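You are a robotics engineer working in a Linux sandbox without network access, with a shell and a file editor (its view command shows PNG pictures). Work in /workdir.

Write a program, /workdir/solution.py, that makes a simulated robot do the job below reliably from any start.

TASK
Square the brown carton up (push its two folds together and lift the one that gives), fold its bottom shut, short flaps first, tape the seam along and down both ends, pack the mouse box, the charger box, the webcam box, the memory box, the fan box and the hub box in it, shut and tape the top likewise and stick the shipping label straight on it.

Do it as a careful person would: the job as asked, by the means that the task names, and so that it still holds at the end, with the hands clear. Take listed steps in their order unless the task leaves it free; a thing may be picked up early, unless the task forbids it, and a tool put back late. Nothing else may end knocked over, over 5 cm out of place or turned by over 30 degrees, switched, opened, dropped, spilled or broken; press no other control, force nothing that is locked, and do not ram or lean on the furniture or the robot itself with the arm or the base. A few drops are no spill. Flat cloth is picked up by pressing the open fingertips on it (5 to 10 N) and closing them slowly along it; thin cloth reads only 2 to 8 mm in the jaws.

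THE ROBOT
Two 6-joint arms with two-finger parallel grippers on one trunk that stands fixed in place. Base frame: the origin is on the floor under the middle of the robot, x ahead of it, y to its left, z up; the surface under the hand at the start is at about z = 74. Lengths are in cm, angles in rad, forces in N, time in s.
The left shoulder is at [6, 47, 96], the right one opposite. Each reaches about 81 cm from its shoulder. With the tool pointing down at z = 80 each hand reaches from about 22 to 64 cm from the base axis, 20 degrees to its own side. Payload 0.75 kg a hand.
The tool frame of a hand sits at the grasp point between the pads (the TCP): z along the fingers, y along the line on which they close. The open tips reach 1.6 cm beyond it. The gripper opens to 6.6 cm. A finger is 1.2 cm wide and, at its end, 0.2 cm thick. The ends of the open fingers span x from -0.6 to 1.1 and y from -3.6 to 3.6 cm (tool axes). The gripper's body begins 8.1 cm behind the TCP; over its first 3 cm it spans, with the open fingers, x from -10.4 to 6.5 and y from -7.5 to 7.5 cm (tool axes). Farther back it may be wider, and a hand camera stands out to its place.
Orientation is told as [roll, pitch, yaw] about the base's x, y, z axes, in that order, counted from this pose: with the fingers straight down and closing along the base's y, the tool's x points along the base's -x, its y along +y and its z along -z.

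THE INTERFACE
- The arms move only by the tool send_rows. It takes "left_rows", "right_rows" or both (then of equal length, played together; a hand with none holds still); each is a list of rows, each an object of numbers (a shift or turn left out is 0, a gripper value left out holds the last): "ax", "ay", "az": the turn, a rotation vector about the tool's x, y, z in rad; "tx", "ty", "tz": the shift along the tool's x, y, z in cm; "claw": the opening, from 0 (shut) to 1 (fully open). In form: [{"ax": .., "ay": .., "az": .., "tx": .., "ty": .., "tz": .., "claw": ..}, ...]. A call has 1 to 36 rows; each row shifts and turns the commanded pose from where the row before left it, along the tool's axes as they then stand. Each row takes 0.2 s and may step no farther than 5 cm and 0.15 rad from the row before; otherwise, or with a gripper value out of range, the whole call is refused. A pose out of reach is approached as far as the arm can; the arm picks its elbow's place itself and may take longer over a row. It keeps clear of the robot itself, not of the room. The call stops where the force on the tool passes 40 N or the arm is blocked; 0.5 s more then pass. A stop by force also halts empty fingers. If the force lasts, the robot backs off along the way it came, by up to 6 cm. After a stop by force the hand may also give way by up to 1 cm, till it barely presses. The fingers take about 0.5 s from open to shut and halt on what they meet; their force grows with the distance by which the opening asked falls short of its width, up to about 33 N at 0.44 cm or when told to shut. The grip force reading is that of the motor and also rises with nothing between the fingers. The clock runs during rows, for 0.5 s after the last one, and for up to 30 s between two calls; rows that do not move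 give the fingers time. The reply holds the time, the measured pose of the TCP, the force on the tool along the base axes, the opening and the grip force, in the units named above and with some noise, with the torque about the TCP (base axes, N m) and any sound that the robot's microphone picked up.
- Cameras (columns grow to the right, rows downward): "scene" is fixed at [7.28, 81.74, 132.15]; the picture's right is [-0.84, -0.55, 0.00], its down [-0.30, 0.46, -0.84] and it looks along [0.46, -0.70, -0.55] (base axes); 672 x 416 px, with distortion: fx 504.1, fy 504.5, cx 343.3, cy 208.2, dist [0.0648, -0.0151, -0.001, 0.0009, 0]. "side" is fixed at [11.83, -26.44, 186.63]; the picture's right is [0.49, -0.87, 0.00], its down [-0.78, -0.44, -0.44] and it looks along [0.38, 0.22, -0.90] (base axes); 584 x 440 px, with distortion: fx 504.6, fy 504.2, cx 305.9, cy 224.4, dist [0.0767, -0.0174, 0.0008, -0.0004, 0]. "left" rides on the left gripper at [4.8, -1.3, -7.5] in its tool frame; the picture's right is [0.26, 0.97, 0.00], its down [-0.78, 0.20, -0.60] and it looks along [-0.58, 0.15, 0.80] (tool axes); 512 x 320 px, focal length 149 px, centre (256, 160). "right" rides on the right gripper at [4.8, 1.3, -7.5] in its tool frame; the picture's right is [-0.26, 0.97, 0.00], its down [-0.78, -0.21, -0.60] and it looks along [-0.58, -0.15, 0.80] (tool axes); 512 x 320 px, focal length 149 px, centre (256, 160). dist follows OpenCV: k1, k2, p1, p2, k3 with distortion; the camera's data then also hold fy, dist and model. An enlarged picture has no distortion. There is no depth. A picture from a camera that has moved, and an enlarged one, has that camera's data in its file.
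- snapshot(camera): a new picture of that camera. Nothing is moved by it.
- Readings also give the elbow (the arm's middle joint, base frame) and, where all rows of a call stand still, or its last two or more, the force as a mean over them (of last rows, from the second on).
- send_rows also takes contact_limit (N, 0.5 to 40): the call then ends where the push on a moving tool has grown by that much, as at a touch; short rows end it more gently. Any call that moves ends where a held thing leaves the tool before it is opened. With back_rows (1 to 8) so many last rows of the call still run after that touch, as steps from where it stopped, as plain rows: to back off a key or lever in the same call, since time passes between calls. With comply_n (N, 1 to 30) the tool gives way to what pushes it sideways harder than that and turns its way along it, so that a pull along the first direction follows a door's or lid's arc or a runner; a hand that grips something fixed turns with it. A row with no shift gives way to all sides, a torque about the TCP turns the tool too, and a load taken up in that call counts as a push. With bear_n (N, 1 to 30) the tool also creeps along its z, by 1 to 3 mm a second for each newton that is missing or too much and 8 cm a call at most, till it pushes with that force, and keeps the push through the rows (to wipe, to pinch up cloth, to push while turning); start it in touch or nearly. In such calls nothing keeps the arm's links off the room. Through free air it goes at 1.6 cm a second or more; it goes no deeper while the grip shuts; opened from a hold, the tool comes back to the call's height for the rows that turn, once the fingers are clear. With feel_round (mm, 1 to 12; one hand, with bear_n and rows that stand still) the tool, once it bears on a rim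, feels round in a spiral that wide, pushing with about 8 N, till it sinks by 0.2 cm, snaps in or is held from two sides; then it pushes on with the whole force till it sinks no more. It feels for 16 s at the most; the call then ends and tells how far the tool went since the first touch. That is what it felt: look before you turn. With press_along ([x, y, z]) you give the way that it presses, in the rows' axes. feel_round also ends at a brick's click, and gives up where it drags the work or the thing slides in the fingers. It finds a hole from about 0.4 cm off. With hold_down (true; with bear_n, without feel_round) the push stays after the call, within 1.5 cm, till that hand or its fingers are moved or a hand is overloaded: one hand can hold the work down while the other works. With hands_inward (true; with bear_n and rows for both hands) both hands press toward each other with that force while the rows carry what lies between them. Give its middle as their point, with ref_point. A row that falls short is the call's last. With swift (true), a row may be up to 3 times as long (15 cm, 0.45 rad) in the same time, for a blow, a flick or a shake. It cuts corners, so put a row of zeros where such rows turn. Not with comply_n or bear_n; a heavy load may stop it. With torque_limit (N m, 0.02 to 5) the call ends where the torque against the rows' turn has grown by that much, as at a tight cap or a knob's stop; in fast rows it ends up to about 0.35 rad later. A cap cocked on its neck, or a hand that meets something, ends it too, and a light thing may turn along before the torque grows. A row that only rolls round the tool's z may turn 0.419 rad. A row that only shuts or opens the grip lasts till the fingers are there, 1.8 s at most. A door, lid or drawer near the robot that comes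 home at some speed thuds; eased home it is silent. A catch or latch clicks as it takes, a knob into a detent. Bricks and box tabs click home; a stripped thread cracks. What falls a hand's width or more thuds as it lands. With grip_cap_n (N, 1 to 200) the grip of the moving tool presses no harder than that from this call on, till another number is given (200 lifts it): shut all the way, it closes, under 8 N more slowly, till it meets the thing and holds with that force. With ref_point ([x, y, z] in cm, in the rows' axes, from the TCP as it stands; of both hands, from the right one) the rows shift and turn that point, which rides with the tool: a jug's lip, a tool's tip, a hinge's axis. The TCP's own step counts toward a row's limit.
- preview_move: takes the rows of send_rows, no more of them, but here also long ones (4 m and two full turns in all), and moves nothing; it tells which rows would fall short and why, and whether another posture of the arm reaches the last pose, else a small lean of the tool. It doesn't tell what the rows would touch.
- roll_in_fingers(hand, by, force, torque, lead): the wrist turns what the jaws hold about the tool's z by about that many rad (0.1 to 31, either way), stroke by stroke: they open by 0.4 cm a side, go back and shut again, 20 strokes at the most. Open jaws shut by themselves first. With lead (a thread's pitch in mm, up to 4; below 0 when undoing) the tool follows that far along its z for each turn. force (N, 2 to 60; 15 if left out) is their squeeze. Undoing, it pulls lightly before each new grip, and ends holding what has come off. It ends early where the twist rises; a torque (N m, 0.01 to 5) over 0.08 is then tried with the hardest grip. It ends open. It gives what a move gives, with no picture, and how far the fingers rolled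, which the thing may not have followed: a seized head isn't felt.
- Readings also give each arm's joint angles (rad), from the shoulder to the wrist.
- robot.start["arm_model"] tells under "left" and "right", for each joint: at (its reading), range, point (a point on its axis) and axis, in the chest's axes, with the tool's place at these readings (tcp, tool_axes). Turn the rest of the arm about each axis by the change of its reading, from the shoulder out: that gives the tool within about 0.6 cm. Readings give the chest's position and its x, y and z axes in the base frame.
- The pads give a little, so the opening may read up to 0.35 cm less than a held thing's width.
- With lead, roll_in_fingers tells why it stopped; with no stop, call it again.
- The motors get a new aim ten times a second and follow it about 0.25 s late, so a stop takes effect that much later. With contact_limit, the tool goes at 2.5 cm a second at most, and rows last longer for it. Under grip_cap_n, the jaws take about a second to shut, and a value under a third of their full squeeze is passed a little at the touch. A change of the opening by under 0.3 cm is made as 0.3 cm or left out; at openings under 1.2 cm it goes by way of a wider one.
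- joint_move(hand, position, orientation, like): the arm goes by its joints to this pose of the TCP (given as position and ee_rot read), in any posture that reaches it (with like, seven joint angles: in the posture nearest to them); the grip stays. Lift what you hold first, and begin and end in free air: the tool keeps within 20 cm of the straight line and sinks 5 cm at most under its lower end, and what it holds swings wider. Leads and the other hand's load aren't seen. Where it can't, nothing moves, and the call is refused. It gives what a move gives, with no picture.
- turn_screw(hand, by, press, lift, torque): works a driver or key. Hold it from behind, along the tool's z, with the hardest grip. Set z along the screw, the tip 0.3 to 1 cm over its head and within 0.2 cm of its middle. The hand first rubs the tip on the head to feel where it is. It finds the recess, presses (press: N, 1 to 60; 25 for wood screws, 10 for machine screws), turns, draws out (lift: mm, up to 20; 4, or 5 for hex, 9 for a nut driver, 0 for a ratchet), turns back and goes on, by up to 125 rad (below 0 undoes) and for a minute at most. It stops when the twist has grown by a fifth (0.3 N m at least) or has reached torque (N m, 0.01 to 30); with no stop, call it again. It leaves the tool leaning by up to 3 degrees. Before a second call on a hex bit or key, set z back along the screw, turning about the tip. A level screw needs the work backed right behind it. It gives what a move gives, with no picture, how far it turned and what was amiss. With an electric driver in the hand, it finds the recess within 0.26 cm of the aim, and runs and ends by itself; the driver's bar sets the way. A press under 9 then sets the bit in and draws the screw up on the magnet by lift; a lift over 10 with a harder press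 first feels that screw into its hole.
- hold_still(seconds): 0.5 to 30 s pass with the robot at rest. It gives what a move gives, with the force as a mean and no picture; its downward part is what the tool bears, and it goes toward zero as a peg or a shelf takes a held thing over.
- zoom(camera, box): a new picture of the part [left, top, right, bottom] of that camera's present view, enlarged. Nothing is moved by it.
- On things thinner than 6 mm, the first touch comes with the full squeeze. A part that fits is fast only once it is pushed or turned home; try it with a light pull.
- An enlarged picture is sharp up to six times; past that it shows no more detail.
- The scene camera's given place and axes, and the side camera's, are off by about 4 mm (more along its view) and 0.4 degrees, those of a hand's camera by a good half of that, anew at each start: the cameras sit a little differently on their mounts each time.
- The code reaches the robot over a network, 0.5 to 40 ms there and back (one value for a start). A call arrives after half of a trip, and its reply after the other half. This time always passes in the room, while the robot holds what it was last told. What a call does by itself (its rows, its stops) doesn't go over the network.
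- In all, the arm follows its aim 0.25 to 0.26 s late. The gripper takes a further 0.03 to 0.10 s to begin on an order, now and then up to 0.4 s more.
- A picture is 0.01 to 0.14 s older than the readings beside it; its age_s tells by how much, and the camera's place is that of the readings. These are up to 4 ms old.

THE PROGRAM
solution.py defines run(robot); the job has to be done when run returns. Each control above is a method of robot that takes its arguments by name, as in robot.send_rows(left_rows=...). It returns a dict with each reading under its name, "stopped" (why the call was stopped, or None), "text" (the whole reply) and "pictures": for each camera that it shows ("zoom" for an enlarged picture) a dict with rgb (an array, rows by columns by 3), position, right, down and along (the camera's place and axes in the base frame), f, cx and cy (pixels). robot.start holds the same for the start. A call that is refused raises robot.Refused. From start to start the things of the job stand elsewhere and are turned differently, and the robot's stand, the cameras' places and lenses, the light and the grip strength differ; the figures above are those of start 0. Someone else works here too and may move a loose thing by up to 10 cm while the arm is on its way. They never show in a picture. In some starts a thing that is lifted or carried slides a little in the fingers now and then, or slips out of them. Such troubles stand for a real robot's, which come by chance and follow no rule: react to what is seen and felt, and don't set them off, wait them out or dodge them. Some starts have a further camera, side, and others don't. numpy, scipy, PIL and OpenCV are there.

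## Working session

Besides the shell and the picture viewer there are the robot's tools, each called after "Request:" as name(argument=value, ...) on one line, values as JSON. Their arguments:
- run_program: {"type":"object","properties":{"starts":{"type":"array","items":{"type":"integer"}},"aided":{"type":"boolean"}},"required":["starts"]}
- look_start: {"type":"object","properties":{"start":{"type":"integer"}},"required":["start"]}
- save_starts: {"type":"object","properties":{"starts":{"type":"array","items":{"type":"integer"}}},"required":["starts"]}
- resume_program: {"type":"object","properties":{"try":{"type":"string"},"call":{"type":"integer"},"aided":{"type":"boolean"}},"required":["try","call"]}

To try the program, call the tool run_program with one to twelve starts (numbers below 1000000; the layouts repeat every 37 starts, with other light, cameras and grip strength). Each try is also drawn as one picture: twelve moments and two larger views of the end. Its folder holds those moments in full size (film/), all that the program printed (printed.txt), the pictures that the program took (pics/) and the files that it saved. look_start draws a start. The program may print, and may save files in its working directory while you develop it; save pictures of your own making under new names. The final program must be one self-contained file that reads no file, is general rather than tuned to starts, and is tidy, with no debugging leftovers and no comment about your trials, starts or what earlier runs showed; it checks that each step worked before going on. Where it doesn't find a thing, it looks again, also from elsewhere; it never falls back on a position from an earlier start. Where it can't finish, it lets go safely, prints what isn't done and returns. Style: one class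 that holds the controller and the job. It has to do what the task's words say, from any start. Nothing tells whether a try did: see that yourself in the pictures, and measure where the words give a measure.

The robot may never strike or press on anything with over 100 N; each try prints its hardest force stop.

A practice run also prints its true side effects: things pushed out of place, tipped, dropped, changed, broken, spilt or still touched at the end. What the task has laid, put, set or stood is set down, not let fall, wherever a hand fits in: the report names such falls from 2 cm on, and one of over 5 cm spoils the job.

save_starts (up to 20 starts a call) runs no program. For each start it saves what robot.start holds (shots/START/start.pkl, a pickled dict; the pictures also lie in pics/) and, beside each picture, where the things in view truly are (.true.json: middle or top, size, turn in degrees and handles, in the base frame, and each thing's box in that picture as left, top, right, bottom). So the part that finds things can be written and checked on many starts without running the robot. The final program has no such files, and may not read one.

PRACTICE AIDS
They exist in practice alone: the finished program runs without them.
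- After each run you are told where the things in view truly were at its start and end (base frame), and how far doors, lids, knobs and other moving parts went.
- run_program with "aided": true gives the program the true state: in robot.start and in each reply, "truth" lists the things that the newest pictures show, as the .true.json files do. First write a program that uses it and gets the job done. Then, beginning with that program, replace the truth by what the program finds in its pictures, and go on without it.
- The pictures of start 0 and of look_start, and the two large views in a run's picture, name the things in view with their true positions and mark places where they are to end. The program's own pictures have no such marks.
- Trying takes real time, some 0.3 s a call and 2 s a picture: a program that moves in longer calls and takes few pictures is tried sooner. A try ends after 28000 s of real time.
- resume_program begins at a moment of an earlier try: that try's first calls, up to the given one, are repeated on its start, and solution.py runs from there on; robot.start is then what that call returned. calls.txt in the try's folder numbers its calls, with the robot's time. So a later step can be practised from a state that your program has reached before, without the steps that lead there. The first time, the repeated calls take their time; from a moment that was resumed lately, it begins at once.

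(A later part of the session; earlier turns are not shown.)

```bash
cd /workdir; cat p/e_arms.py
```

```text
# ---------------------------------------------------------------- the robot at work

TABLE_TOP = np.array([block((10, -90, 70), (110, 90, TABLE))])
BACKDROP = np.array([block((72, -90, TABLE), (110, 90, 130))])
CARRYING_HEIGHT = 93.
RETRIES = 5


def finger_points(opening):
    return np.array([(x * (.6 + .29 * back), side * (opening / 2 + outer * (.25 + .27 * back)), TIP - back)
                     for back in (0, 1.2, 2.5, 4, 5.5, 7.1) for x in (-1, 0, 1) for side in (-1, 1)
                     for outer in (0, 1)])


BODY_POINTS = lattice(HAND_BODY, 3.8)


def hand_points(pose, opening):
    return pose[0] + np.vstack([finger_points(opening), BODY_POINTS]) @ pose[1].T


def gap_between(points, solids):
    return distances(points, solids).min(initial=99)


def steps_needed(start, end, speed):
    turned = norm(turn_of(end[1] @ start[1].T))
    return int(max(norm(end[0] - start[0]) / (.2 * speed), turned / min(.12, .012 * speed))) + 1


def straight(start, end, count):
    """Poses in even steps after the start, up to the end."""
    spin = turn_of(end[1] @ start[1].T)
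    return [(start[0] + share * (end[0] - start[0]), turn(share * spin) @ start[1])
            for share in np.arange(1, count + 1) / count]


def filled(poses):
    return poses[:1] + [pose for start, end in zip(poses, poses[1:])
                        for pose in straight(start, end, steps_needed(start, end, 15))]


def apart(first, second):
    """How far two poses differ; a tenth of a radian counts as a centimetre."""
    return max(norm(first[0] - second[0]), 10 * norm(turn_of(first[1] @ second[1].T)))


def lifted(pose, height):
    return at_height(pose[0], height), pose[1]


class Packer:
    """Keeps what is known of the arms, the cameras and the things, and does the job step by step."""

    def __init__(self, robot):
        self.robot, self.reading, self.cameras = robot, robot.start, robot.start['pictures']
        self.error = {camera: np.zeros(len(NO_ERROR) if camera in HANDS else 6) for camera in self.cameras}
        self.mount = {camera: view_of(camera, picture, None, None).told for camera, picture in self.cameras.items()}
        self.arm = {hand: SimpleNamespace(held=None, grasp=None, load=0., way=np.zeros(6)) for hand in HANDS}
        for hand in HANDS:
            self.mount[hand] = compose(inverse(forward(hand, self.joints(hand))[0]), self.mount[hand])
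            self.take_over(hand)
        self.things, self.wood = {}, dict.fromkeys(self.cameras, 255 * WOOD)
        self.tape_on_seam = self.tape_cut = False
        self.wood_end = self.carton_home = self.gun_home = None
        self.taken_from = self.handle_width = self.label_swing = None
        self.flat_place = self.stand_place = self.tape_place = self.packing_place = None

    # ------------------------------------------------------------ moving

    def joints(self, hand):
        return np.delete(self.reading[hand + '_joint angles'], 2) * MIRROR[hand]

    def width(self, hand):
        return self.reading[hand + '_width']

    def tool(self, hand, joints):
        return forward(hand, joints, self.error[hand])[0]

    def at(self, hand):
        return self.tool(hand, self.joints(hand))

    def aim(self, hand):
        return self.tool(hand, self.arm[hand].wish)

    def lag(self, hand):
        """How far the tool is kept from its aim."""
        return self.at(hand)[0] - self.aim(hand)[0]

    def take_over(self, hand):
        """Goes on from where the arm is."""
        arm = self.arm[hand]
        arm.wish, arm.bias, arm.synced = self.joints(hand), np.zeros(6), False
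        arm.command = forward(hand, arm.wish)[0]

    def heed(self, reading):
        """Takes in the reply to a move."""
        self.reading = reading
        for hand, arm in self.arm.items():
            if arm.held:
                self.things[arm.held].pose = compose(self.at(hand), arm.grasp)
        if reading['stopped'] or 'out of reach' in reading['text']:
            for hand in HANDS:
                self.take_over(hand)
            raise RuntimeError(f"the arm stopped short ({reading['stopped'] or 'out of reach'})")

    def sync(self, hand):
        """In free air, brings the arm by its joints to the commanded pose that is kept here."""
        arm = self.arm[hand]
        (place, axes), arm.synced = arm.command, False
        with contextlib.suppress(self.robot.Refused):
            self.heed(self.robot.joint_move(hand=hand, position=place.tolist(),
                                            like=np.insert(arm.wish * MIRROR[hand], 2, 0).tolist(),
                                            orientation=Rotation.from_matrix(axes @ DOWNWARD).as_euler('xyz').tolist()))
            arm.synced = True

    def row(self, hand, joints):
        """The row that brings the arm to these joint angles, for all its sag and friction."""
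        arm = self.arm[hand]
        sag, friction = sag_and_friction(hand, joints, arm.load)
        arm.way = np.clip(arm.way + 4 * (joints - arm.wish) / friction, -1, 1)
        arm.bias, arm.wish = arm.bias * np.exp(-1.5 * np.abs(joints - arm.wish).max()), joints
        shift, axes = compose(inverse(arm.command), forward(hand, joints - sag + arm.way * friction + arm.bias)[0])
        spin = turn_of(axes)
        share = 1 / max(1, norm(shift) / 4.95, norm(spin) / .148)
        arm.command = compose(arm.command, (share * shift, turn(share * spin)))
        return dict(zip(('tx', 'ty', 'tz', 'ax', 'ay', 'az'), (share * np.r_[shift, spin]).tolist()))

    def play(self, paths, opening=None):
        """Sends the arms along equally long lists of joint angles."""
        for start in range(0, max(map(len, paths.values())), 36):
            rows = {hand + '_rows': [self.row(hand, joints) for joints in path[start:start + 36]]
                    for hand, path in paths.items()}
            for hand_rows in rows.values() if opening is not None else ():
                hand_rows[0]['claw'] = float(np.clip(opening / FULL_OPENING, 0, 1))
            self.heed(self.robot.send_rows(**rows))

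    def wait(self, seconds):
        self.reading = self.robot.hold_still(seconds=seconds)

    def grip(self, hand, opening):
        self.play({hand: [self.arm[hand].wish] * 4}, opening)

    def hold(self, hand, name, load=0.):
        arm = self.arm[hand]
        arm.held, arm.grasp, arm.load = name, compose(inverse(self.at(hand)), self.things[name].pose), load

    def release(self, hand, opening):
        self.arm[hand].held, self.arm[hand].load = None, 0.
        self.grip(hand, opening)

    def holding(self, hand, pose):
        """The tool pose that gives the held thing this pose."""
        return compose(pose, inverse(self.arm[hand].grasp))

    def settle(self, *hands, within=.2):
        """In free air, trims the command till the tools are at their aims."""
        for _ in range(3):
            astray = [hand for hand in hands if norm(self.lag(hand)) > within
                      or norm(turn_of(self.at(hand)[1].T @ self.aim(hand)[1])) > .015]
            if not astray:
                return
            for hand in astray:
                if norm(self.lag(hand)) > 1.5:
                    raise RuntimeError(f'the {hand} hand is held up')
                arm = self.arm[hand]
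                miss = arm.wish - self.joints(hand)
                miss *= np.abs(miss) > .0012
                way = np.where(miss, np.sign(miss), arm.way)
                caution = .3 * (way - arm.way) * sag_and_friction(hand, arm.wish, arm.load)[1]
                arm.bias, arm.way = arm.bias + miss.clip(-.03, .03) - caution, way
            self.play({hand: [self.arm[hand].wish] * 2 for hand in astray})

    def track(self, hand, poses, joints):
        """The joint angles for a run of close poses; None if the arm cannot follow it."""
        path = [joints]
        for pose in poses:
            path.append(backward(hand, pose, self.error[hand], path[-1]))
            if path[-1] is None or np.abs(path[-1] - path[-2]).max() > .9:
                return None
        return path[1:]

    def posture(self, hand, poses):
        """Joint angles at the first pose from which the arm can go through them all; None if there are none."""
        first = backward(hand, poses[0], self.error[hand], margin=-9)
        if first is None:
            return None
        flipped = np.r_[first[:3], wrap(first[3] + np.pi), -first[4], wrap(first[5] + np.pi)]
        run = filled(poses)
        paths = filter(None, (self.track(hand, run, joints) for joints in (first, flipped)))
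        return max(paths, key=lambda path: min(.09, np.min([path - LOWEST, HIGHEST - path])), default=[None])[0]

    def leeway(self, hand, poses):
        """The least bend of the wrist, and the least room of a joint from its stops, on the way through the poses.

        Both are far below zero if the arm cannot go there.
        """
        joints = self.posture(hand, poses)
        if joints is None:
            return -9, -9
        path = np.array(self.track(hand, filled(poses), joints))
        return np.abs(path[:, 4]).min(), np.min([path - LOWEST, HIGHEST - path])

    def move(self, goals, speed=15., frame=(np.zeros(3), np.eye(3))):
        """Takes the tools through their lists of poses, in straight lines and in step."""
        runs = {hand: [self.aim(hand)] for hand in goals}
        for poses in zip(*goals.values()):
            ends = dict(zip(goals, (compose(frame, pose) for pose in poses)))
            count = max(steps_needed(runs[hand][-1], ends[hand], speed) for hand in goals)
            for hand in goals:
                runs[hand] += straight(runs[hand][-1], ends[hand], count)
        paths = {hand: self.track(hand, run[1:], self.arm[hand].wish) for hand, run in runs.items()}
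        if None in paths.values():
            raise RuntimeError('a pose is out of reach')
        self.play(paths)

    def lower(self, hand, goal):
        """Whether the tool gets down to the goal; it goes in short steps, and no farther once it is held up."""
        for pose in straight(self.aim(hand), goal, int(norm(goal[0] - self.aim(hand)[0]) / 1.3) + 1):
            self.move({hand: [pose]}, 6)
            if self.lag(hand)[2] > 1.2:
                return False
        return True

    def solids(self, *without):
        return np.vstack([NOTHING] + [solids_of(item) for name, item in self.things.items() if name not in without])

    def arm_solids(self, hand):
        return arm_solids(hand, self.joints(hand), self.error[hand], self.width(hand))

    def obstacles(self, hand):
        other = RIGHT if hand == LEFT else LEFT
        return np.vstack([TABLE_TOP, BACKDROP, PLATFORM, self.arm_solids(other), self.solids(self.arm[hand].held)])

    def joint_line(self, hand, start, end):
        """Joint angles in even steps that fit in rows."""
        count = int(np.abs(end - start).max() / .125) + 1
        while True:
            path = list(np.linspace(start, end, count + 1))
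            poses = [self.tool(hand, joints) for joints in path]
            worst = max(max(norm(a[0] - b[0]) / 4.2, norm(turn_of(a[1].T @ b[1])) / .125)
                        for a, b in zip(poses, poses[1:]))
            if worst <= 1:
                return path[1:]
            count = int(count * worst) + 1

    def route(self, hand, goal):
        """Joint angles that lead to the goal, clear of all that is known."""
        arm, obstacles = self.arm[hand], self.obstacles(hand)
        carried = [lattice(placed(shape(self.things[arm.held].kind, ())[0], arm.grasp), 3)] if arm.held else []
        local = np.vstack([finger_points(self.width(hand)), BODY_POINTS] + carried)

        def gaps(joints):
            (place, axes), elbow, wrist, _ = forward(hand, joints, self.error[hand])
            return np.minimum(distances(place + local @ axes.T, obstacles).min(1),
                              distances(np.linspace(elbow, wrist, 7), obstacles).min(1) - 5)

        def above(joints):
            pose = self.tool(hand, joints)
            inward = unit(at_height(SHOULDER[hand] - pose[0], 0))
            ways = 6 * UP, 14 * UP + 4 * inward, 24 * UP + 10 * inward, 8 * UP - 8 * pose[1][:, 2], 10 * UP - 3 * inward
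            found = (backward(hand, shifted(pose, way), self.error[hand], joints) for way in ways)
            return [()] + [(tuple(joints),) for joints in found if joints is not None]

        @functools.lru_cache(None)
        def leg(start, end, margin):
            path = self.joint_line(hand, vec(*start), vec(*end))
            return path if all((gaps(joints) >= np.minimum(margin, least)).all() for joints in path) else None

        least = np.minimum(gaps(arm.wish), gaps(goal)) - .3
        middle, dice = (arm.wish + goal) / 2, np.random.default_rng(0)
        scattered = middle - vec(0, .4, 0, 0, 0, 0) + dice.normal(0, .4, (12, 6))
        vias = [PARK * MIRROR[hand], *scattered.clip(LOWEST + .1, HIGHEST - .1)]
        routes = [(tuple(arm.wish), *out, *via, *back, tuple(goal)) for out, via, back in
                  itertools.product(above(arm.wish), [()] + [(tuple(via),) for via in vias], above(goal))]
        routes.sort(key=lambda stops: norm(np.diff(stops, axis=0) * (2, 2, 2, 1, 1, .5)).sum())
        for margin, stops in itertools.product((3, 1.3, .2), routes):
            if all(leg(*ends, margin) for ends in zip(stops, stops[1:])):
                return [joints for ends in zip(stops, stops[1:]) for joints in leg(*ends, margin)]
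        raise RuntimeError('the arm finds no free way')

    def pass_straight_wrist(self, hand, path):
        """Rows steer the wrist badly while it is straight, so the arm goes by its joints there if it can."""
        before = copy.copy(self.arm[hand])
        for joints in path:
            self.row(hand, joints)
        self.sync(hand)
        if not self.arm[hand].synced:
            self.arm[hand] = before
            self.play({hand: path})
            if np.abs(self.joints(hand) - path[-1]).max() > .5:
                self.take_over(hand)
                raise RuntimeError('the arm does not get past its straight wrist')

    def travel(self, hand, goal, opening=None):
        if np.abs(goal - self.arm[hand].wish).max() > 1e-3 or opening is not None:
            path = self.route(hand, goal) + [goal]
            for bent, part in itertools.groupby(path, lambda joints: joints is goal or abs(joints[4]) > .25):
                if bent:
                    self.play({hand: list(part)}, opening)
                else:
                    self.pass_straight_wrist(hand, list(part))
        if not self.arm[hand].synced:
            self.sync(hand)

    def approach(self, hand, poses, frame=(np.zeros(3), np.eye(3)), opening=None):
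        """Travels to the first pose, in a posture from which the others can be followed."""
        goal = self.posture(hand, [compose(frame, pose) for pose in poses])
        if goal is None:
            raise RuntimeError('a pose is out of reach')
        self.travel(hand, goal, opening)

    def park(self, *hands):
        for hand in hands:
            self.travel(hand, PARK * MIRROR[hand])
```

```bash
cd /workdir; cat p/f_look.py; cat p/d_poses.py; cat tail.py
```

```text
    # ------------------------------------------------------------ looking

    def picture(self, camera, box):
        joints = self.joints(camera) if camera in HANDS else None
        hidden = np.vstack([PLATFORM] + [grown(self.arm_solids(hand), .3) for hand in HANDS])
        view = view_of(camera, self.robot.zoom(camera=camera, box=box)['pictures']['zoom'], joints, hidden)
        view.pose = camera_pose(view, self.error[camera])
        view.wood = wood_in(view, grown(self.solids(), 1), self.wood[camera])
        return view

    def look(self, point, radius, hands=(), fixed=True):
        """Enlarged pictures of what is round the point, from these hands and from the fixed cameras."""
        views = []
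        for camera, picture in self.cameras.items():
            if camera in hands or fixed and camera not in HANDS:
                eye, axes = compose(self.at(camera), self.mount[camera]) if camera in HANDS else self.mount[camera]
                local, size = (point - eye) @ axes, vec(*picture['rgb'].shape[1::-1])
                scale = picture['f'] / max(local[2], 1)
                middle, half = local[:2] * scale + (picture['cx'], picture['cy']), radius * scale * vec(1.3, 1)
                low, high = np.clip([middle - half, middle + half], 0, size)
                if local[2] > 1 and (high - low).min() > 12:
                    views.append(self.picture(camera, np.r_[low, high].astype(int).tolist()))
        return views

    def look_around(self, hands):
        """Pictures of the whole table, from the fixed cameras and from many postures of these hands."""
        self.park(*hands)
        views = [view for point in ((48, 38, 76), (62, 3, 82), (48, -36, 76)) for view in self.look(vec(*point), 24)]
        for hand in hands:
            for joints in CALIBRATION_POSTURES * MIRROR[hand]:
                if gap_between(hand_points(self.tool(hand, joints), FULL_OPENING), self.solids()) > 4:
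                    self.travel(hand, joints)
                    self.wait(.5)
                    views.append(self.picture(hand, [76, 0, 436, 225]))
            self.park(hand)
        return views

    def peer(self, hand, eyes, point, radius):
        """Pictures of the point from the first of these places that the hand's camera can reach, if there is one."""
        obstacles = self.obstacles(hand)
        for eye, roll in itertools.product(eyes, np.radians((0, 30, -30, 60, -60, 90, -90, 120, -120, 150, -150, 180))):
            axes = axes_from(point - eye, np.cross(point - eye, UP)) @ turn(UP * roll) @ turn(-.35 * AHEAD)
            pose = compose((eye, axes), inverse(self.mount[hand]))
            joints = backward(hand, pose, self.error[hand], margin=.1)
            if joints is not None and gap_between(hand_points(pose, FULL_OPENING), obstacles) > 2:
                self.travel(hand, joints, FULL_OPENING)
                return self.look(point, radius, [hand], fixed=False)
        return []

    def spot(self, name, item, views, half=None, loose=(), slack=0.):
        """The thing as the views show it, near its place or in a field round that; None if they do not."""
        axes = np.abs(item.pose[1].T)
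        freedom = np.r_[axes @ ON_TABLE[:3], axes @ ON_TABLE[3:], [.1 * (i in loose) for i in range(len(item.angles))]]
        aslant = name != 'carton' and axes[2, 2] < .985
        match = best_match(item, views, self.solids(name), np.maximum(freedom, .2 * aslant), half)
        if not match:
            return None
        needed = .8 if name == 'carton' else .85 if apart(match.pose, item.pose) < 2 else .97
        if name in BOXES and upset(item):
            needed = 1.12
        return match if match.rating + slack > needed else None

    def spot_fallen(self, name, views, half):
        """The thing however it has come to lie: on the table, or on or in the carton."""
        carton, slack = solids_of(self.things['carton']), 0 if name in BOXES else .12

        def likely(match):
            on_table = corners(solids_of(match))[..., 2].min() < TABLE + .5
            beside_carton = gap_between(at_height(match.pose[0], TABLE + .4)[None], carton) > .5
            return on_table == beside_carton and (name in BOXES or match.colour > .2)

        matches = filter(None, (self.spot(name, guess, views, half, slack=slack) for guess in falls(self.things[name])))
        return max(filter(likely, matches), key=lambda match: match.rating - .06 * upset(match), default=None)

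    def find(self, name, hands=(), loose=()):
        """Looks where a thing is expected, then round about, then from many places."""
        item = self.things[name]
        ends = corners(solids_of(item)).reshape(-1, 3)
        middle, radius = ends.mean(0), norm(np.ptp(ends, axis=0)) * .45 + 3
        match = (self.spot(name, item, self.look(middle, radius, hands), None, loose)
                 or self.spot(name, item, self.look(middle, radius + 12, hands), (13, 13), loose))
        free = [hand for hand in HANDS if not self.arm[hand].held and norm(self.lag(hand)) < 1.2]
        if not match and name in (*BOXES, 'gun'):
            match = self.spot_fallen(name, self.look_around(free), (35, 60))
        elif not match:
            views = self.look_around(free)
            matches = (self.spot(name, guess, views, (35, 60), loose) for guess in shearings(item))
            match = max(filter(None, matches), key=lambda match: match.rating, default=None)
        if not match:
            raise RuntimeError(f'the {name} is not to be seen')
        self.things[name] = thing(match.kind, match.pose[0], 0, match.angles, match.pose[1])
        if upset(match):
            raise RuntimeError(f'the {name} does not lie flat')
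        for hand, arm in self.arm.items():
            if arm.held == name:
                self.hold(hand, name, arm.load)
        return self.things[name]

    def find_fallen(self, name, hand):
        """Looks for a thing that has slipped out of the hand."""
        self.things[name] = falls(self.things[name])[0]
        place = self.things[name].pose[0]
        views = self.look(place, 20, [hand], fixed=False)
        for way in (-ACROSS, ACROSS, AHEAD) if name == 'gun' else ():
            views += self.peer(hand, [place + out * way + rise * UP for out in (16, 8) for rise in (26, 34)], place, 26)
        self.park(hand)
        match = self.spot_fallen(name, views + self.look(place, 22), (14, 14))
        if match:
            self.things[name] = thing(name, match.pose[0], axes=match.pose[1])
        elif name == 'gun':
            self.find(name)

    def hover(self, name, runs, opening=None):
        """Brings the hands to the first of their poses at a thing, and makes sure that it is there."""
        for _ in range(4):
            before = self.things[name].pose
            for hand, poses in runs.items():
                self.approach(hand, poses, before, opening)
            after = self.find(name, list(runs)).pose
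            if apart(before, after) < 2:
                return after
        raise RuntimeError(f'the {name} does not stay in place')

    def close_in(self, hand, name, grasp, opening, height):
        """Brings the open fingers close above their place on a thing, and makes sure that it is still there."""
        for _ in range(3):
            frame = self.hover(name, {hand: [shifted(grasp, (height + 4) * UP), grasp]}, opening)
            self.move({hand: [shifted(grasp, height * UP)]}, 10, frame)
            self.settle(hand)
            if apart(frame, self.find(name, [hand]).pose) < .6:
                return frame
        raise RuntimeError(f'the {name} does not stay in place')

    def gauge(self, hand, freedom):
        """Looks how the held thing sits in the fingers, between which it may have slid or pivoted."""
        arm = self.arm[hand]
        item, others = self.things[arm.held], self.solids(arm.held)
        radius = norm(np.ptp(corners(solids_of(item)).reshape(-1, 3), axis=0)) / 2 + 3
        views = self.look(item.pose[0], radius, [hand])
        images = [evidence(view, item, others) for view in views]

        def pivoted(angle):
            place, axes = compose(self.at(hand), compose((0 * UP, turn(ACROSS * angle)), arm.grasp))
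            match = fit(thing(item.kind, place, axes=axes), views, others, freedom, (2., 1., .5))
            colour = search(match, views, images, 0, [0])[1]
            match.rating = match.quality + colour / 2 - (0 if angle == 0 else .14 if colour > .35 else 9)
            return match

        match = max(map(pivoted, .09 * np.arange(-5, 6)), key=lambda match: match.rating)
        if match.quality > .5:
            item.pose = match.pose
            self.hold(hand, arm.held, arm.load)

    def learn_table(self, views, solids):
        """Learns the colour that the wood has in each camera, and where it gives way to the white table on the left."""
        for camera in self.cameras:
            colours = [table_colours(view, solids) for view in views if view.camera == camera]
            self.wood[camera] = np.median(np.vstack([255 * WOOD] + colours), 0)
        for view in views:
            view.wood = wood_in(view, solids, self.wood[view.camera])
        images = [balanced(view)[1] for view in views]
        for strip in grid(vec(50, 58, TABLE), 18, 16, 1):
            self.wood_end = strip[0, 1]
            saturation = np.concatenate([sample(image, project(view, strip)[None])[0][in_sight(view, strip, solids)]
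                                         for view, image in zip(views, images)])
            if np.sum(saturation < .16) > .7 * len(saturation):
                break

    def survey(self):
        """Calibrates arms and cameras against each other, and finds the things."""
        for hand in HANDS:
            self.sync(hand)
        self.things = {}
        views = self.look_around(HANDS)
        rays = matched_rays(views)
        if adjust(views, self.error, rays, (.08, .04, .02, .01, .005, .003)) < 100:
            raise RuntimeError('the cameras share too little to be calibrated')

        def locate(name, guess, half):
            match = self.spot(name, guess, views, half, slack=.2)
            if not match:
                raise RuntimeError(f'the {name} is not to be seen')
            self.things[name] = match

        flat = thing('lying', (40, 8, TABLE), -SQUARE, (np.radians(88), 0, 0, 0, 0))
        self.learn_table(views, grown(solids_of(flat), 4))
        locate('carton', flat, (22, 25))
        self.learn_table(views, grown(self.solids(), 1))
        locate('gun', thing('gun', (44, -32, TABLE + REST_HEIGHT['gun'])), (20, 28))
        locate('feeder', thing('feeder', (52, -46, TABLE + REST_HEIGHT['feeder'])), (26, 24))
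        for name in 'mouse', 'webcam', 'memory', 'fan', 'charger', 'hub':
            guess = thing(name, (52, self.wood_end / 2 - 14, TABLE + BOXES[name][2] / 2))
            locate(name, guess, (24, self.wood_end / 2 + 10))
        for _ in range(2):
            adjust(views, self.error, rays, (.003, .002), list(self.things.values()))
            for name, item in self.things.items():
                self.things[name] = fit(item, views, self.solids(name), np.r_[ON_TABLE, 0 * item.angles], (.6, .4))
        self.things = {name: thing(item.kind, item.pose[0], 0, item.angles, item.pose[1])
                       for name, item in self.things.items()}
        self.lay_out_work()

# ---------------------------------------------------------------- where the hands go
# These poses are in the axes of the thing that is worked on. A side is 1 for the left hand and -1
# for the right one. The angles of walls, flaps and the tape gun are in degrees here.

def at_fold(side, along, height, lean):
    """Open fingers at a fold of the flat carton, leaning away from it."""
    return fingertips(vec(along, 0, height), mix(-UP, side * AHEAD, lean), -side * AHEAD)


def under_wall(angle, radius=13., push=0.):
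    """Open fingers behind the wall that rises from the flat carton."""
    along, _, height = radius * mix(AHEAD, UP, np.radians(angle))
    return at_fold(-1, HALF_LENGTH - push + along, CARD + height, min(1.1, .55 + .35 * np.radians(angle)))


def pinning(height, back=0.):
    """Shut fingers that hold the lying carton down by its lowest flap."""
    way = mix(ACROSS, AHEAD, .4)
    return fingertips(vec(-1.8, -11.5, height) - back * way, mix(-UP, way, .87), -UP)


def pinching(side, back=0.):
    """Fingers round the upper flap of the tube's left wall."""
    axes = axes_from(mix(-UP, side * AHEAD, .6), -side * AHEAD)
    return vec(-4 * side, 8.15 + .22 * back, 11.4) - back * axes[:, 2], axes


def round_flap(index, angles, lean, flip, back):
    """Fingers round the middle of an upper flap, as it stands."""
    out = (AHEAD, -AHEAD, ACROSS, -ACROSS)[index - 1]
    hinge = out * (HALF_LENGTH, HALF_WIDTH, 0) + CARD / 2 * out + (SHORT_HINGE if index < 3 else LONG_HINGE) * UP
    along = mix(UP, -out, angles[index])
    axes = axes_from(-along, flip * np.cross(out, UP)) @ turn(ACROSS * lean)
    return hinge + 5.5 * along - (TIP + back) * axes[:, 2], axes


def beside_flap(hinge, out, angle, radius, proud):
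    """A point off the outer face of a flap that has turned inward by the angle."""
    return hinge + radius * mix(UP, -out, np.radians(angle)) + proud * mix(out, UP, np.radians(angle))


def at_short_corner(side, angle, radius=5., across=5.8):
    """Shut fingers behind a short flap, near the wall that the other hand holds."""
    out = -side * AHEAD
    point = beside_flap(vec(-10.9 * side, across, SHORT_HINGE), out, angle, radius, .45)
    return fingertips(point, .35 * ACROSS - UP - (.45 if angle < 126 else .2) * out, -ACROSS)


def at_short_middle(side, angle):
    """Shut fingers behind the middle of a short flap: the far one for the left hand."""
    point = beside_flap(vec(10.9 * side, -.5 * side, SHORT_HINGE), side * AHEAD, angle, 5.5, .5)
    return fingertips(point, mix(-UP, -side * ACROSS, .45), -side * ACROSS)


def leaning(side, point, lean=1.):
    """Shut fingers that lean out to their own side, flat face down."""
    return fingertips(point, mix(-UP, -side * ACROSS, lean), -AHEAD)


def behind_long_flap(side, angle, radius, down=0.):
    """Shut fingers behind a long flap; toward the seam the right ones move on, so that they pass the left ones."""
    hinge = vec(-2 if side > 0 else np.interp(angle, (55, 90), (-2, 1)), 7.85 * side, LONG_HINGE - down)
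    return leaning(side, beside_flap(hinge, side * ACROSS, angle, radius, .33))


def folding_long_flap(side, angle):
    """Both hands need the same long lever, or the carton slides off; at the end the right one makes way."""
    radii, downs = ((6.4, 6), (0, .75)) if side > 0 else ((6.7, 4.55), (0, 1.8))
    radius, down = np.interp(angle, (45, 90), radii), np.interp(angle, (45, 90), downs)
    return behind_long_flap(side, angle, radius, down)


def inside_long_flap(side, angle):
    point = beside_flap(vec(0, 7.85 * side, LONG_HINGE), side * ACROSS, angle, 6, -.35)
    return leaning(side, point, .3 - .12 * np.radians(angle))


def at_long_edge(side, angle):
    """A finger's face against the free edge of a long flap that is spread outward."""
    lean = np.interp(angle, (-90, -60, -30), (.8, .58, .4))
    edge = beside_flap(vec(-2, 8.15 * side, LONG_HINGE), side * ACROSS, angle, FLAP, 0)
    return leaning(side, edge + 3 * mix(-UP, -side * ACROSS, lean - .26), lean)


def clamping(side, point, roll, gap):
    """Open fingertips square on a long wall, beside the point."""
    axes = turn(ACROSS * (roll + .15)) @ axes_from(-side * ACROSS, -UP)
    return point + side * (HALF_WIDTH + CARD + gap + TIP) * ACROSS, axes


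def shoving(gap):
    """Open fingertips low on the left wall."""
    return fingertips(vec(0, 8.6 + gap, -.6), -ACROSS - .36 * UP, -UP)


AT_HANDLE = vec(-4.8, -1.7, 0), DOWNWARD
ROUND_HANDLE = 3.8


def rolling(along, height, tilt, skew=0.):
    """The tape gun, hanging with its roller over the seam; the skew sets in as it tilts back."""
    axes = turn(UP * skew * max(0, tilt - 10) / 50) @ axes_from(-ACROSS, mix(-UP, AHEAD, np.radians(tilt)))
    return vec(along, 0, LID + height) - axes @ ROLLER, axes


def reared(pull, pitch, swing):
    """The tape gun in the axes of its place: raised on its tip, pulled along, and swung round its roll."""
    tip, raised = ROLLER + vec(.65, 0, -2.9), turn(pitch * ACROSS)
    axes = turn(-swing * UP) @ raised
    return tip + pull + raised @ (ROLL - tip) - axes @ ROLL, axes


# The way of the label's near end: off the feeder, and down on the carton round the place of its far edge.
LABEL_EDGE = vec(5.7, -4.05, LID)
PEELING = [vec(along - 4.3, 0, rise)
           for along, rise in ((-4, 7), (-3, 0), (0, 0), (0, 1.1), (.7, 3), (2.5, 7), (4, 13))]
LAYING = [LABEL_EDGE + radius * mix(-AHEAD, UP, np.radians(angle))
          for angle, radius in ((65, 15), (55, 12), (47, 9.8), (35, 9.8), (22, 9.7), (11.5, 9.5))]


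def at_label(point, swing):
    """Fingers above and below the near end of a label."""
    axes = axes_from(mix(AHEAD, -UP, .6), -ACROSS) @ turn(ACROSS * swing)
    return point - TIP * axes[:, 2], axes


def gripping(size, flip, lift, shift, tilt=0., roll=0., skew=0.):
    """Fingers round a box, and their opening; None if they do not fit it so."""
    across = size[(flip + 1) % 2]
    need = across / np.cos(skew) + 1.3 * abs(np.tan(skew)) + 1.6 * abs(np.tan(roll))
    axes = turn(UP * (flip * SQUARE + skew)) @ turn(AHEAD * roll) @ turn(ACROSS * tilt) @ DOWNWARD
    opening = min(FULL_OPENING, need + 1.8)
    height = max(lift, .35 + .6 * abs(axes[2, 0]) + opening / 2 * abs(axes[2, 1]), size[2] - 2.2)
    if need > 6.15 or height + across / 2 * abs(axes[2, 1]) > size[2] - .6:
        return None
    tip = (height - size[2] / 2) * UP - shift * mix(AHEAD, ACROSS, flip * SQUARE)
    return (tip - TIP * axes[:, 2], axes), opening


def awkwardness(lean):
    return np.abs(lean) @ (1, 3, 2)


LEANS = sorted(np.radians(list(itertools.product((0, -12, 12, -24, 24, -35, 35, -45, 45, -52, 52), (0, -8, 8, -15, 15),
                                                 (0, -12, 12, -24, 24)))), key=awkwardness)

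# How each box is packed, in this order: where the middle of its bottom comes to lie, the way of its
# long side, the way that it leans in the hand and by how many degrees, and where it is held (height
# and shift). The low boxes lie at the ends, under the short flaps.
PACKING = {name: SimpleNamespace(place=vec(*place), way=way, out=out, lean=np.radians(lean),
                                 lift=lift, shift=shift, aside=aside)
           for name, place, way, out, lean, lift, shift, aside in (
               ('hub', (6.2, 3.3, 0), ACROSS, AHEAD, 25, 1.1, -2.2, 0),
               ('fan', (7.15, -4, 0), ACROSS, AHEAD, 25, 1.1, 1.3, 0),
               ('memory', (-6.5, -1.5, 0), ACROSS, -AHEAD, 25, .8, 0, 0),
               ('webcam', (0, 5.5, 0), -AHEAD, ACROSS, 15, 3.2, 1.8, -1.2),
               ('mouse', (0, -3.05, -.2), ACROSS, AHEAD, 0, 1.6, 0, 1.4),
               ('charger', (0, -2.5, 3.6), ACROSS, AHEAD, 0, 1.2, 0, 0))}
FLOOR = -4.4


def packed(name):
    """The pose in the carton at which a box is let go: on its inner edge, if it leans."""
    plan, size = PACKING[name], BOXES[name]
    lean = turn(np.cross(plan.out, UP) * plan.lean)
    edge = plan.place + FLOOR * UP - size[1] / 2 * plan.out
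    return edge + lean @ (size[1] * plan.out + size[2] * UP) / 2, lean @ turn(UP * heading(plan.way))



# ======================= DEV TAIL
import pickle, sys, time, traceback, re, os
np.set_printoptions(precision=2, suppress=True, linewidth=190)
LOG = open('log.txt', 'w', buffering=1)
JL = open('joints.txt', 'w', buffering=1)
def log(*a): print(*a, file=LOG)
def caller():
    f = sys._getframe(2); out = []
    while f and len(out) < 3:
        n = f.f_code.co_name
        if n not in ('move', 'play', 'find', 'spot', 'move_gun', 'wrapped', 'run', 'work', '<lambda>', 'call', 'attempt'): out.append('%s:%d' % (n, f.f_lineno))
        if n == 'wrapped': break
        f = f.f_back
    return ' '.join(out)
class Proxy:
    def __init__(s, r): s.r = r; s.n = 0; s.start = r.start; s.Refused = r.Refused; s.T = {}; s.t = 0; s.fresh = {}
    def __getattr__(s, k):
        def call(**kw):
            try: out = getattr(s.r, k)(**kw)
            except s.Refused as e: log('  REFUSED', k, str(e)[:200]); raise
            s.n += 1; s.t = out.get('t', s.t)
            for t in out.get('truth') or []: s.T[t['name']] = t; s.fresh[t['name']] = s.n
            for l in out['text'].split('\n'):
                if 'heard' in l or 'out of reach' in l: log('   ', s.n, l[:160])
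            if out.get('stopped'): log('  STOPPED', s.n, out['stopped'])
            return out
        return call
def truth_of(P, name, item):
    T = P.robot.T; ok = lambda n: n in T and P.robot.fresh[n] > P.robot.n - 6
    def d(c, yaw, per):
        return 'err %s %.1f' % (item.pose[0] - c, np.degrees(wrap(heading(item.pose[1][:, 0]) - np.radians(yaw), per)))
    if name in BOXES and ok(name + ' box'):
        t = T[name + ' box']; return d(t['centre'], t['yaw'], SQUARE) + ' tilt %s' % t.get('tilt')
    if name == 'gun' and ok('red tape gun'): t = T['red tape gun']; return d(t['centre'], t['yaw'], 2 * np.pi) + ' tilt %s' % t.get('tilt')
    if name in ('feeder', 'label') and ok('shipping label'): t = T['shipping label']; return d(t['centre'], t['yaw'], SQUARE)
    if name == 'carton':
        s = ''
        if ok('brown carton'):
            t = T['brown carton']; s = 'T %s %s' % (t['centre'], t['yaw'])
            if item.kind == 'lying': s = d(t['centre'], t['yaw'], SQUARE)
            else:
                c = [compose(item.pose, (k * HALF_WIDTH * mix(ACROSS, AHEAD, item.angles[0]) + k * .15 * ACROSS, np.eye(3)))[0] for k in (1, -1)]
                c = min(c, key=lambda c: norm(c - t['centre'])); s = 'err %s %.1f' % (c - t['centre'], np.degrees(wrap(heading(item.pose[1][:, 0]) - np.radians(t['yaw']), SQUARE)))
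        return s + ' ' + ' '.join('%s%s=%.0f' % (n.split()[2][0] + n.split()[2][1], n.split()[3][0], t['now']) for n, t in sorted(T.items()) if 'now' in t and 'carton' in n and ok(n))
    return ''
def overlay(views, items, name):
    ims = []
    for v in views[:8]:
        im = v.rgb[..., ::-1].copy()
        for it in items:
            e = world_edges(it); m = edge_marks(v, e, solids_of(it), .5)
            for a, b in project(v, e[m.index]) if m else (): cv2.line(im, tuple((a * 16).astype(int).tolist()), tuple(((a + .6 * (b - a)) * 16).astype(int).tolist()), (255, 0, 255), 1, cv2.LINE_AA, 4)
        ims.append(cv2.resize(im, (int(330 * im.shape[1] / im.shape[0]), 330), interpolation=cv2.INTER_AREA))
    if ims: cv2.imwrite(name + '.jpg', np.hstack(ims))
def show(item): return '%s %s yaw %.1f%s' % (item.kind, item.pose[0], np.degrees(heading(item.pose[1][:, 0])), ' %s' % np.degrees(item.angles).round() if len(item.angles) else '')
def keep(views):
    return [SimpleNamespace(**{**vars(v), 'shades': None, 'rgb': cv2.imencode('.jpg', v.rgb, [1, 97])[1]}) for v in views]
def bare(it): return thing(it.kind, it.pose[0], 0, it.angles, it.pose[1])
def dump(s, f): pickle.dump(({**{k: v for k, v in vars(s).items() if k not in ('robot', 'last') and not callable(v)}, 'things': {n: bare(t) for n, t in s.things.items()}}, s.robot.n), open(f, 'wb'))
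class Dev(Packer):
    def spot(s, name, item, views, *a, **k):
        global best_match
        real, got = best_match, []
        def spy(*a, **k): got.append(real(*a, **k)); return got[-1]
        best_match = spy
        try: m = super().spot(name, item, views, *a, **k)
        finally: best_match = real
        g = m or got[-1]; tag = 'f%04d_%s' % (s.robot.n, name)
        if g:
            log('  ', s.robot.n, 'spot' if m else 'MISS', name, show(g), 'q%.2f c%.2f' % (g.quality, getattr(g, 'colour', 0)), 'moved %.1f' % norm(g.pose[0] - item.pose[0]), '|', truth_of(s, name, g), '|', caller())
            if len(views) < 9: overlay(views, [g], tag)
        else: log('  ', s.robot.n, 'NOTHING', name)
        if (len(views) < 9 or not m) and OPT.get('keep'): pickle.dump((name, bare(item), keep(views), a, s.solids(name), s.robot.T), open(tag + '.pkl', 'wb'))
        return m
    def look(s, *a, **k):
        s.last = super().look(*a, **k); return s.last
    def gauge(s, hand, *a, **k):
        name = s.arm[hand].held; before = s.arm[hand].grasp; it = s.things[name]; old = thing(it.kind, it.pose[0], 0, it.angles, it.pose[1])
        out = super().gauge(hand, *a, **k); g = s.arm[hand].grasp; tag = 'f%04d_held' % s.robot.n
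        log('  ', s.robot.n, 'gauge', name, 'slid', before[1].T @ (g[0] - before[0]), np.degrees(turn_of(before[1].T @ g[1])).round(1), 'w %.2f' % s.width(hand), '|', truth_of(s, name, s.things[name]), '|', caller())
        overlay(s.last, [s.things[name]], tag)
        if OPT.get('keep'): pickle.dump((name, old, keep(s.last), a, s.solids(name), s.robot.T), open(tag + '.pkl', 'wb'))
        return out
    def check_tape(s):
        views = []; look = s.look
        s.look = lambda *a, **k: (views.append(look(*a, **k)), views[-1])[1]
        def tracer(frame, ev, arg):
            if frame.f_code.co_name != 'check_tape': return None
            if ev == 'return' and 'excess' in frame.f_locals: log('   tape', frame.f_locals['excess'])
            return tracer
        sys.settrace(tracer)
        try: super().check_tape()
        finally:
            sys.settrace(None); del s.look
            if len(views) > 1: overlay(sum(views, []), [], 'f%04d_tape' % s.robot.n)
    def play(s, paths, *a, **k):
        try: return super().play(paths, *a, **k)
        finally:
            for h in paths: a = s.arm[h]; JL.write(' '.join([str(s.robot.n), h, sys._getframe(1).f_code.co_name, str(a.load)] + ['%.5f' % x for x in np.r_[a.wish, s.joints(h), a.way, a.bias]]) + '\n')
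            if OPT.get('v', 1): log('    .', s.robot.n, 't%.0f' % s.robot.t, ' '.join('%s %s lag%s F%s w%.2f%s' % (h[0], s.at(h)[0].round(1), s.lag(h).round(1), np.round(s.reading[h + '_force']), s.width(h), ' T%.2f h%.1f' % (s.reading[h + '_torque'][1], s.roller_height()) if s.arm[h].held == 'gun' else '') for h in paths), caller())
            if OPT.get('film') and s.robot.n >= OPT['film'] and sys._getframe(1).f_code.co_name != 'settle':
                n = s.robot.n; overlay(Packer.look(s, np.mean([s.at(h)[0] for h in paths], 0), OPT.get('rad', 12)), [], 'f%04d_film' % n); s.robot.n = n
            if s.robot.n >= OPT.get('stop', 1e9): raise SystemExit
    def recover(s):
        if OPT.get('tries') == 0: raise SystemExit
        s.last = None
        log('RECOVER', s.robot.n)
        try: return super().recover()
        except Exception as e:
            dump(s, 'e%d.pkl' % s.robot.n); log('ERROR rec', s.robot.n, repr(e), ['%s:%d' % (x.name, x.lineno) for x in traceback.extract_tb(e.__traceback__)[1:] if x.name not in ('play', 'spot')]); raise
    def steps(s):
        def wrap_step(i, title, step):
            def wrapped():
                s.last = None
                if i not in s.saved: dump(s, 's%d.pkl' % i)
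                s.saved.append(i)
                log('STEP', i, title, 'wood_end %s y0 %.0f' % (s.wood_end, s.flat_place[0][1]) if i == 1 else '', 'call', s.robot.n, 't %.0f' % s.robot.t, 'real %.0f' % (time.time() - T0))
                try: return step()
                except Exception as e:
                    dump(s, 'e%d.pkl' % s.robot.n); log('ERROR', i, s.robot.n, repr(e), ['%s:%d' % (x.name, x.lineno) for x in traceback.extract_tb(e.__traceback__)[1:] if x.name not in ('play', 'spot')]); raise
            return title, wrapped
        return [wrap_step(i, *st) for i, st in enumerate(super().steps())][OPT.get('from', 0):OPT.get('to', 99)]
T0 = time.time()
def run(robot):
    P = Proxy(robot)
    if 'state' in OPT:
        p = Dev.__new__(Dev); d, P.n = pickle.load(open(OPT['state'], 'rb')); p.gun_home = p.carton_home = None; p.tape_cut = False; p.label_swing = d.get('swing'); vars(p).update(d); p.robot = P; p.resumed = True
    else:
        if OPT.get('noside'): P.start = {**P.start, 'pictures': {k: v for k, v in P.start['pictures'].items() if k != 'side'}}
        p = Dev(P)
    p.saved = []
    try:
        if 'pre' in OPT: exec(open('/workdir/x/%s.py' % OPT['pre']).read(), {**globals(), 's': p})
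        p.work()
    except SystemExit: log('stopped as asked')
    except Exception as e: log('ABORT', traceback.format_exc()[-900:] if not isinstance(e, RuntimeError) else e)
    log('END call', P.n, 't %.0f' % P.t, 'real %.0f' % (time.time() - T0))
```

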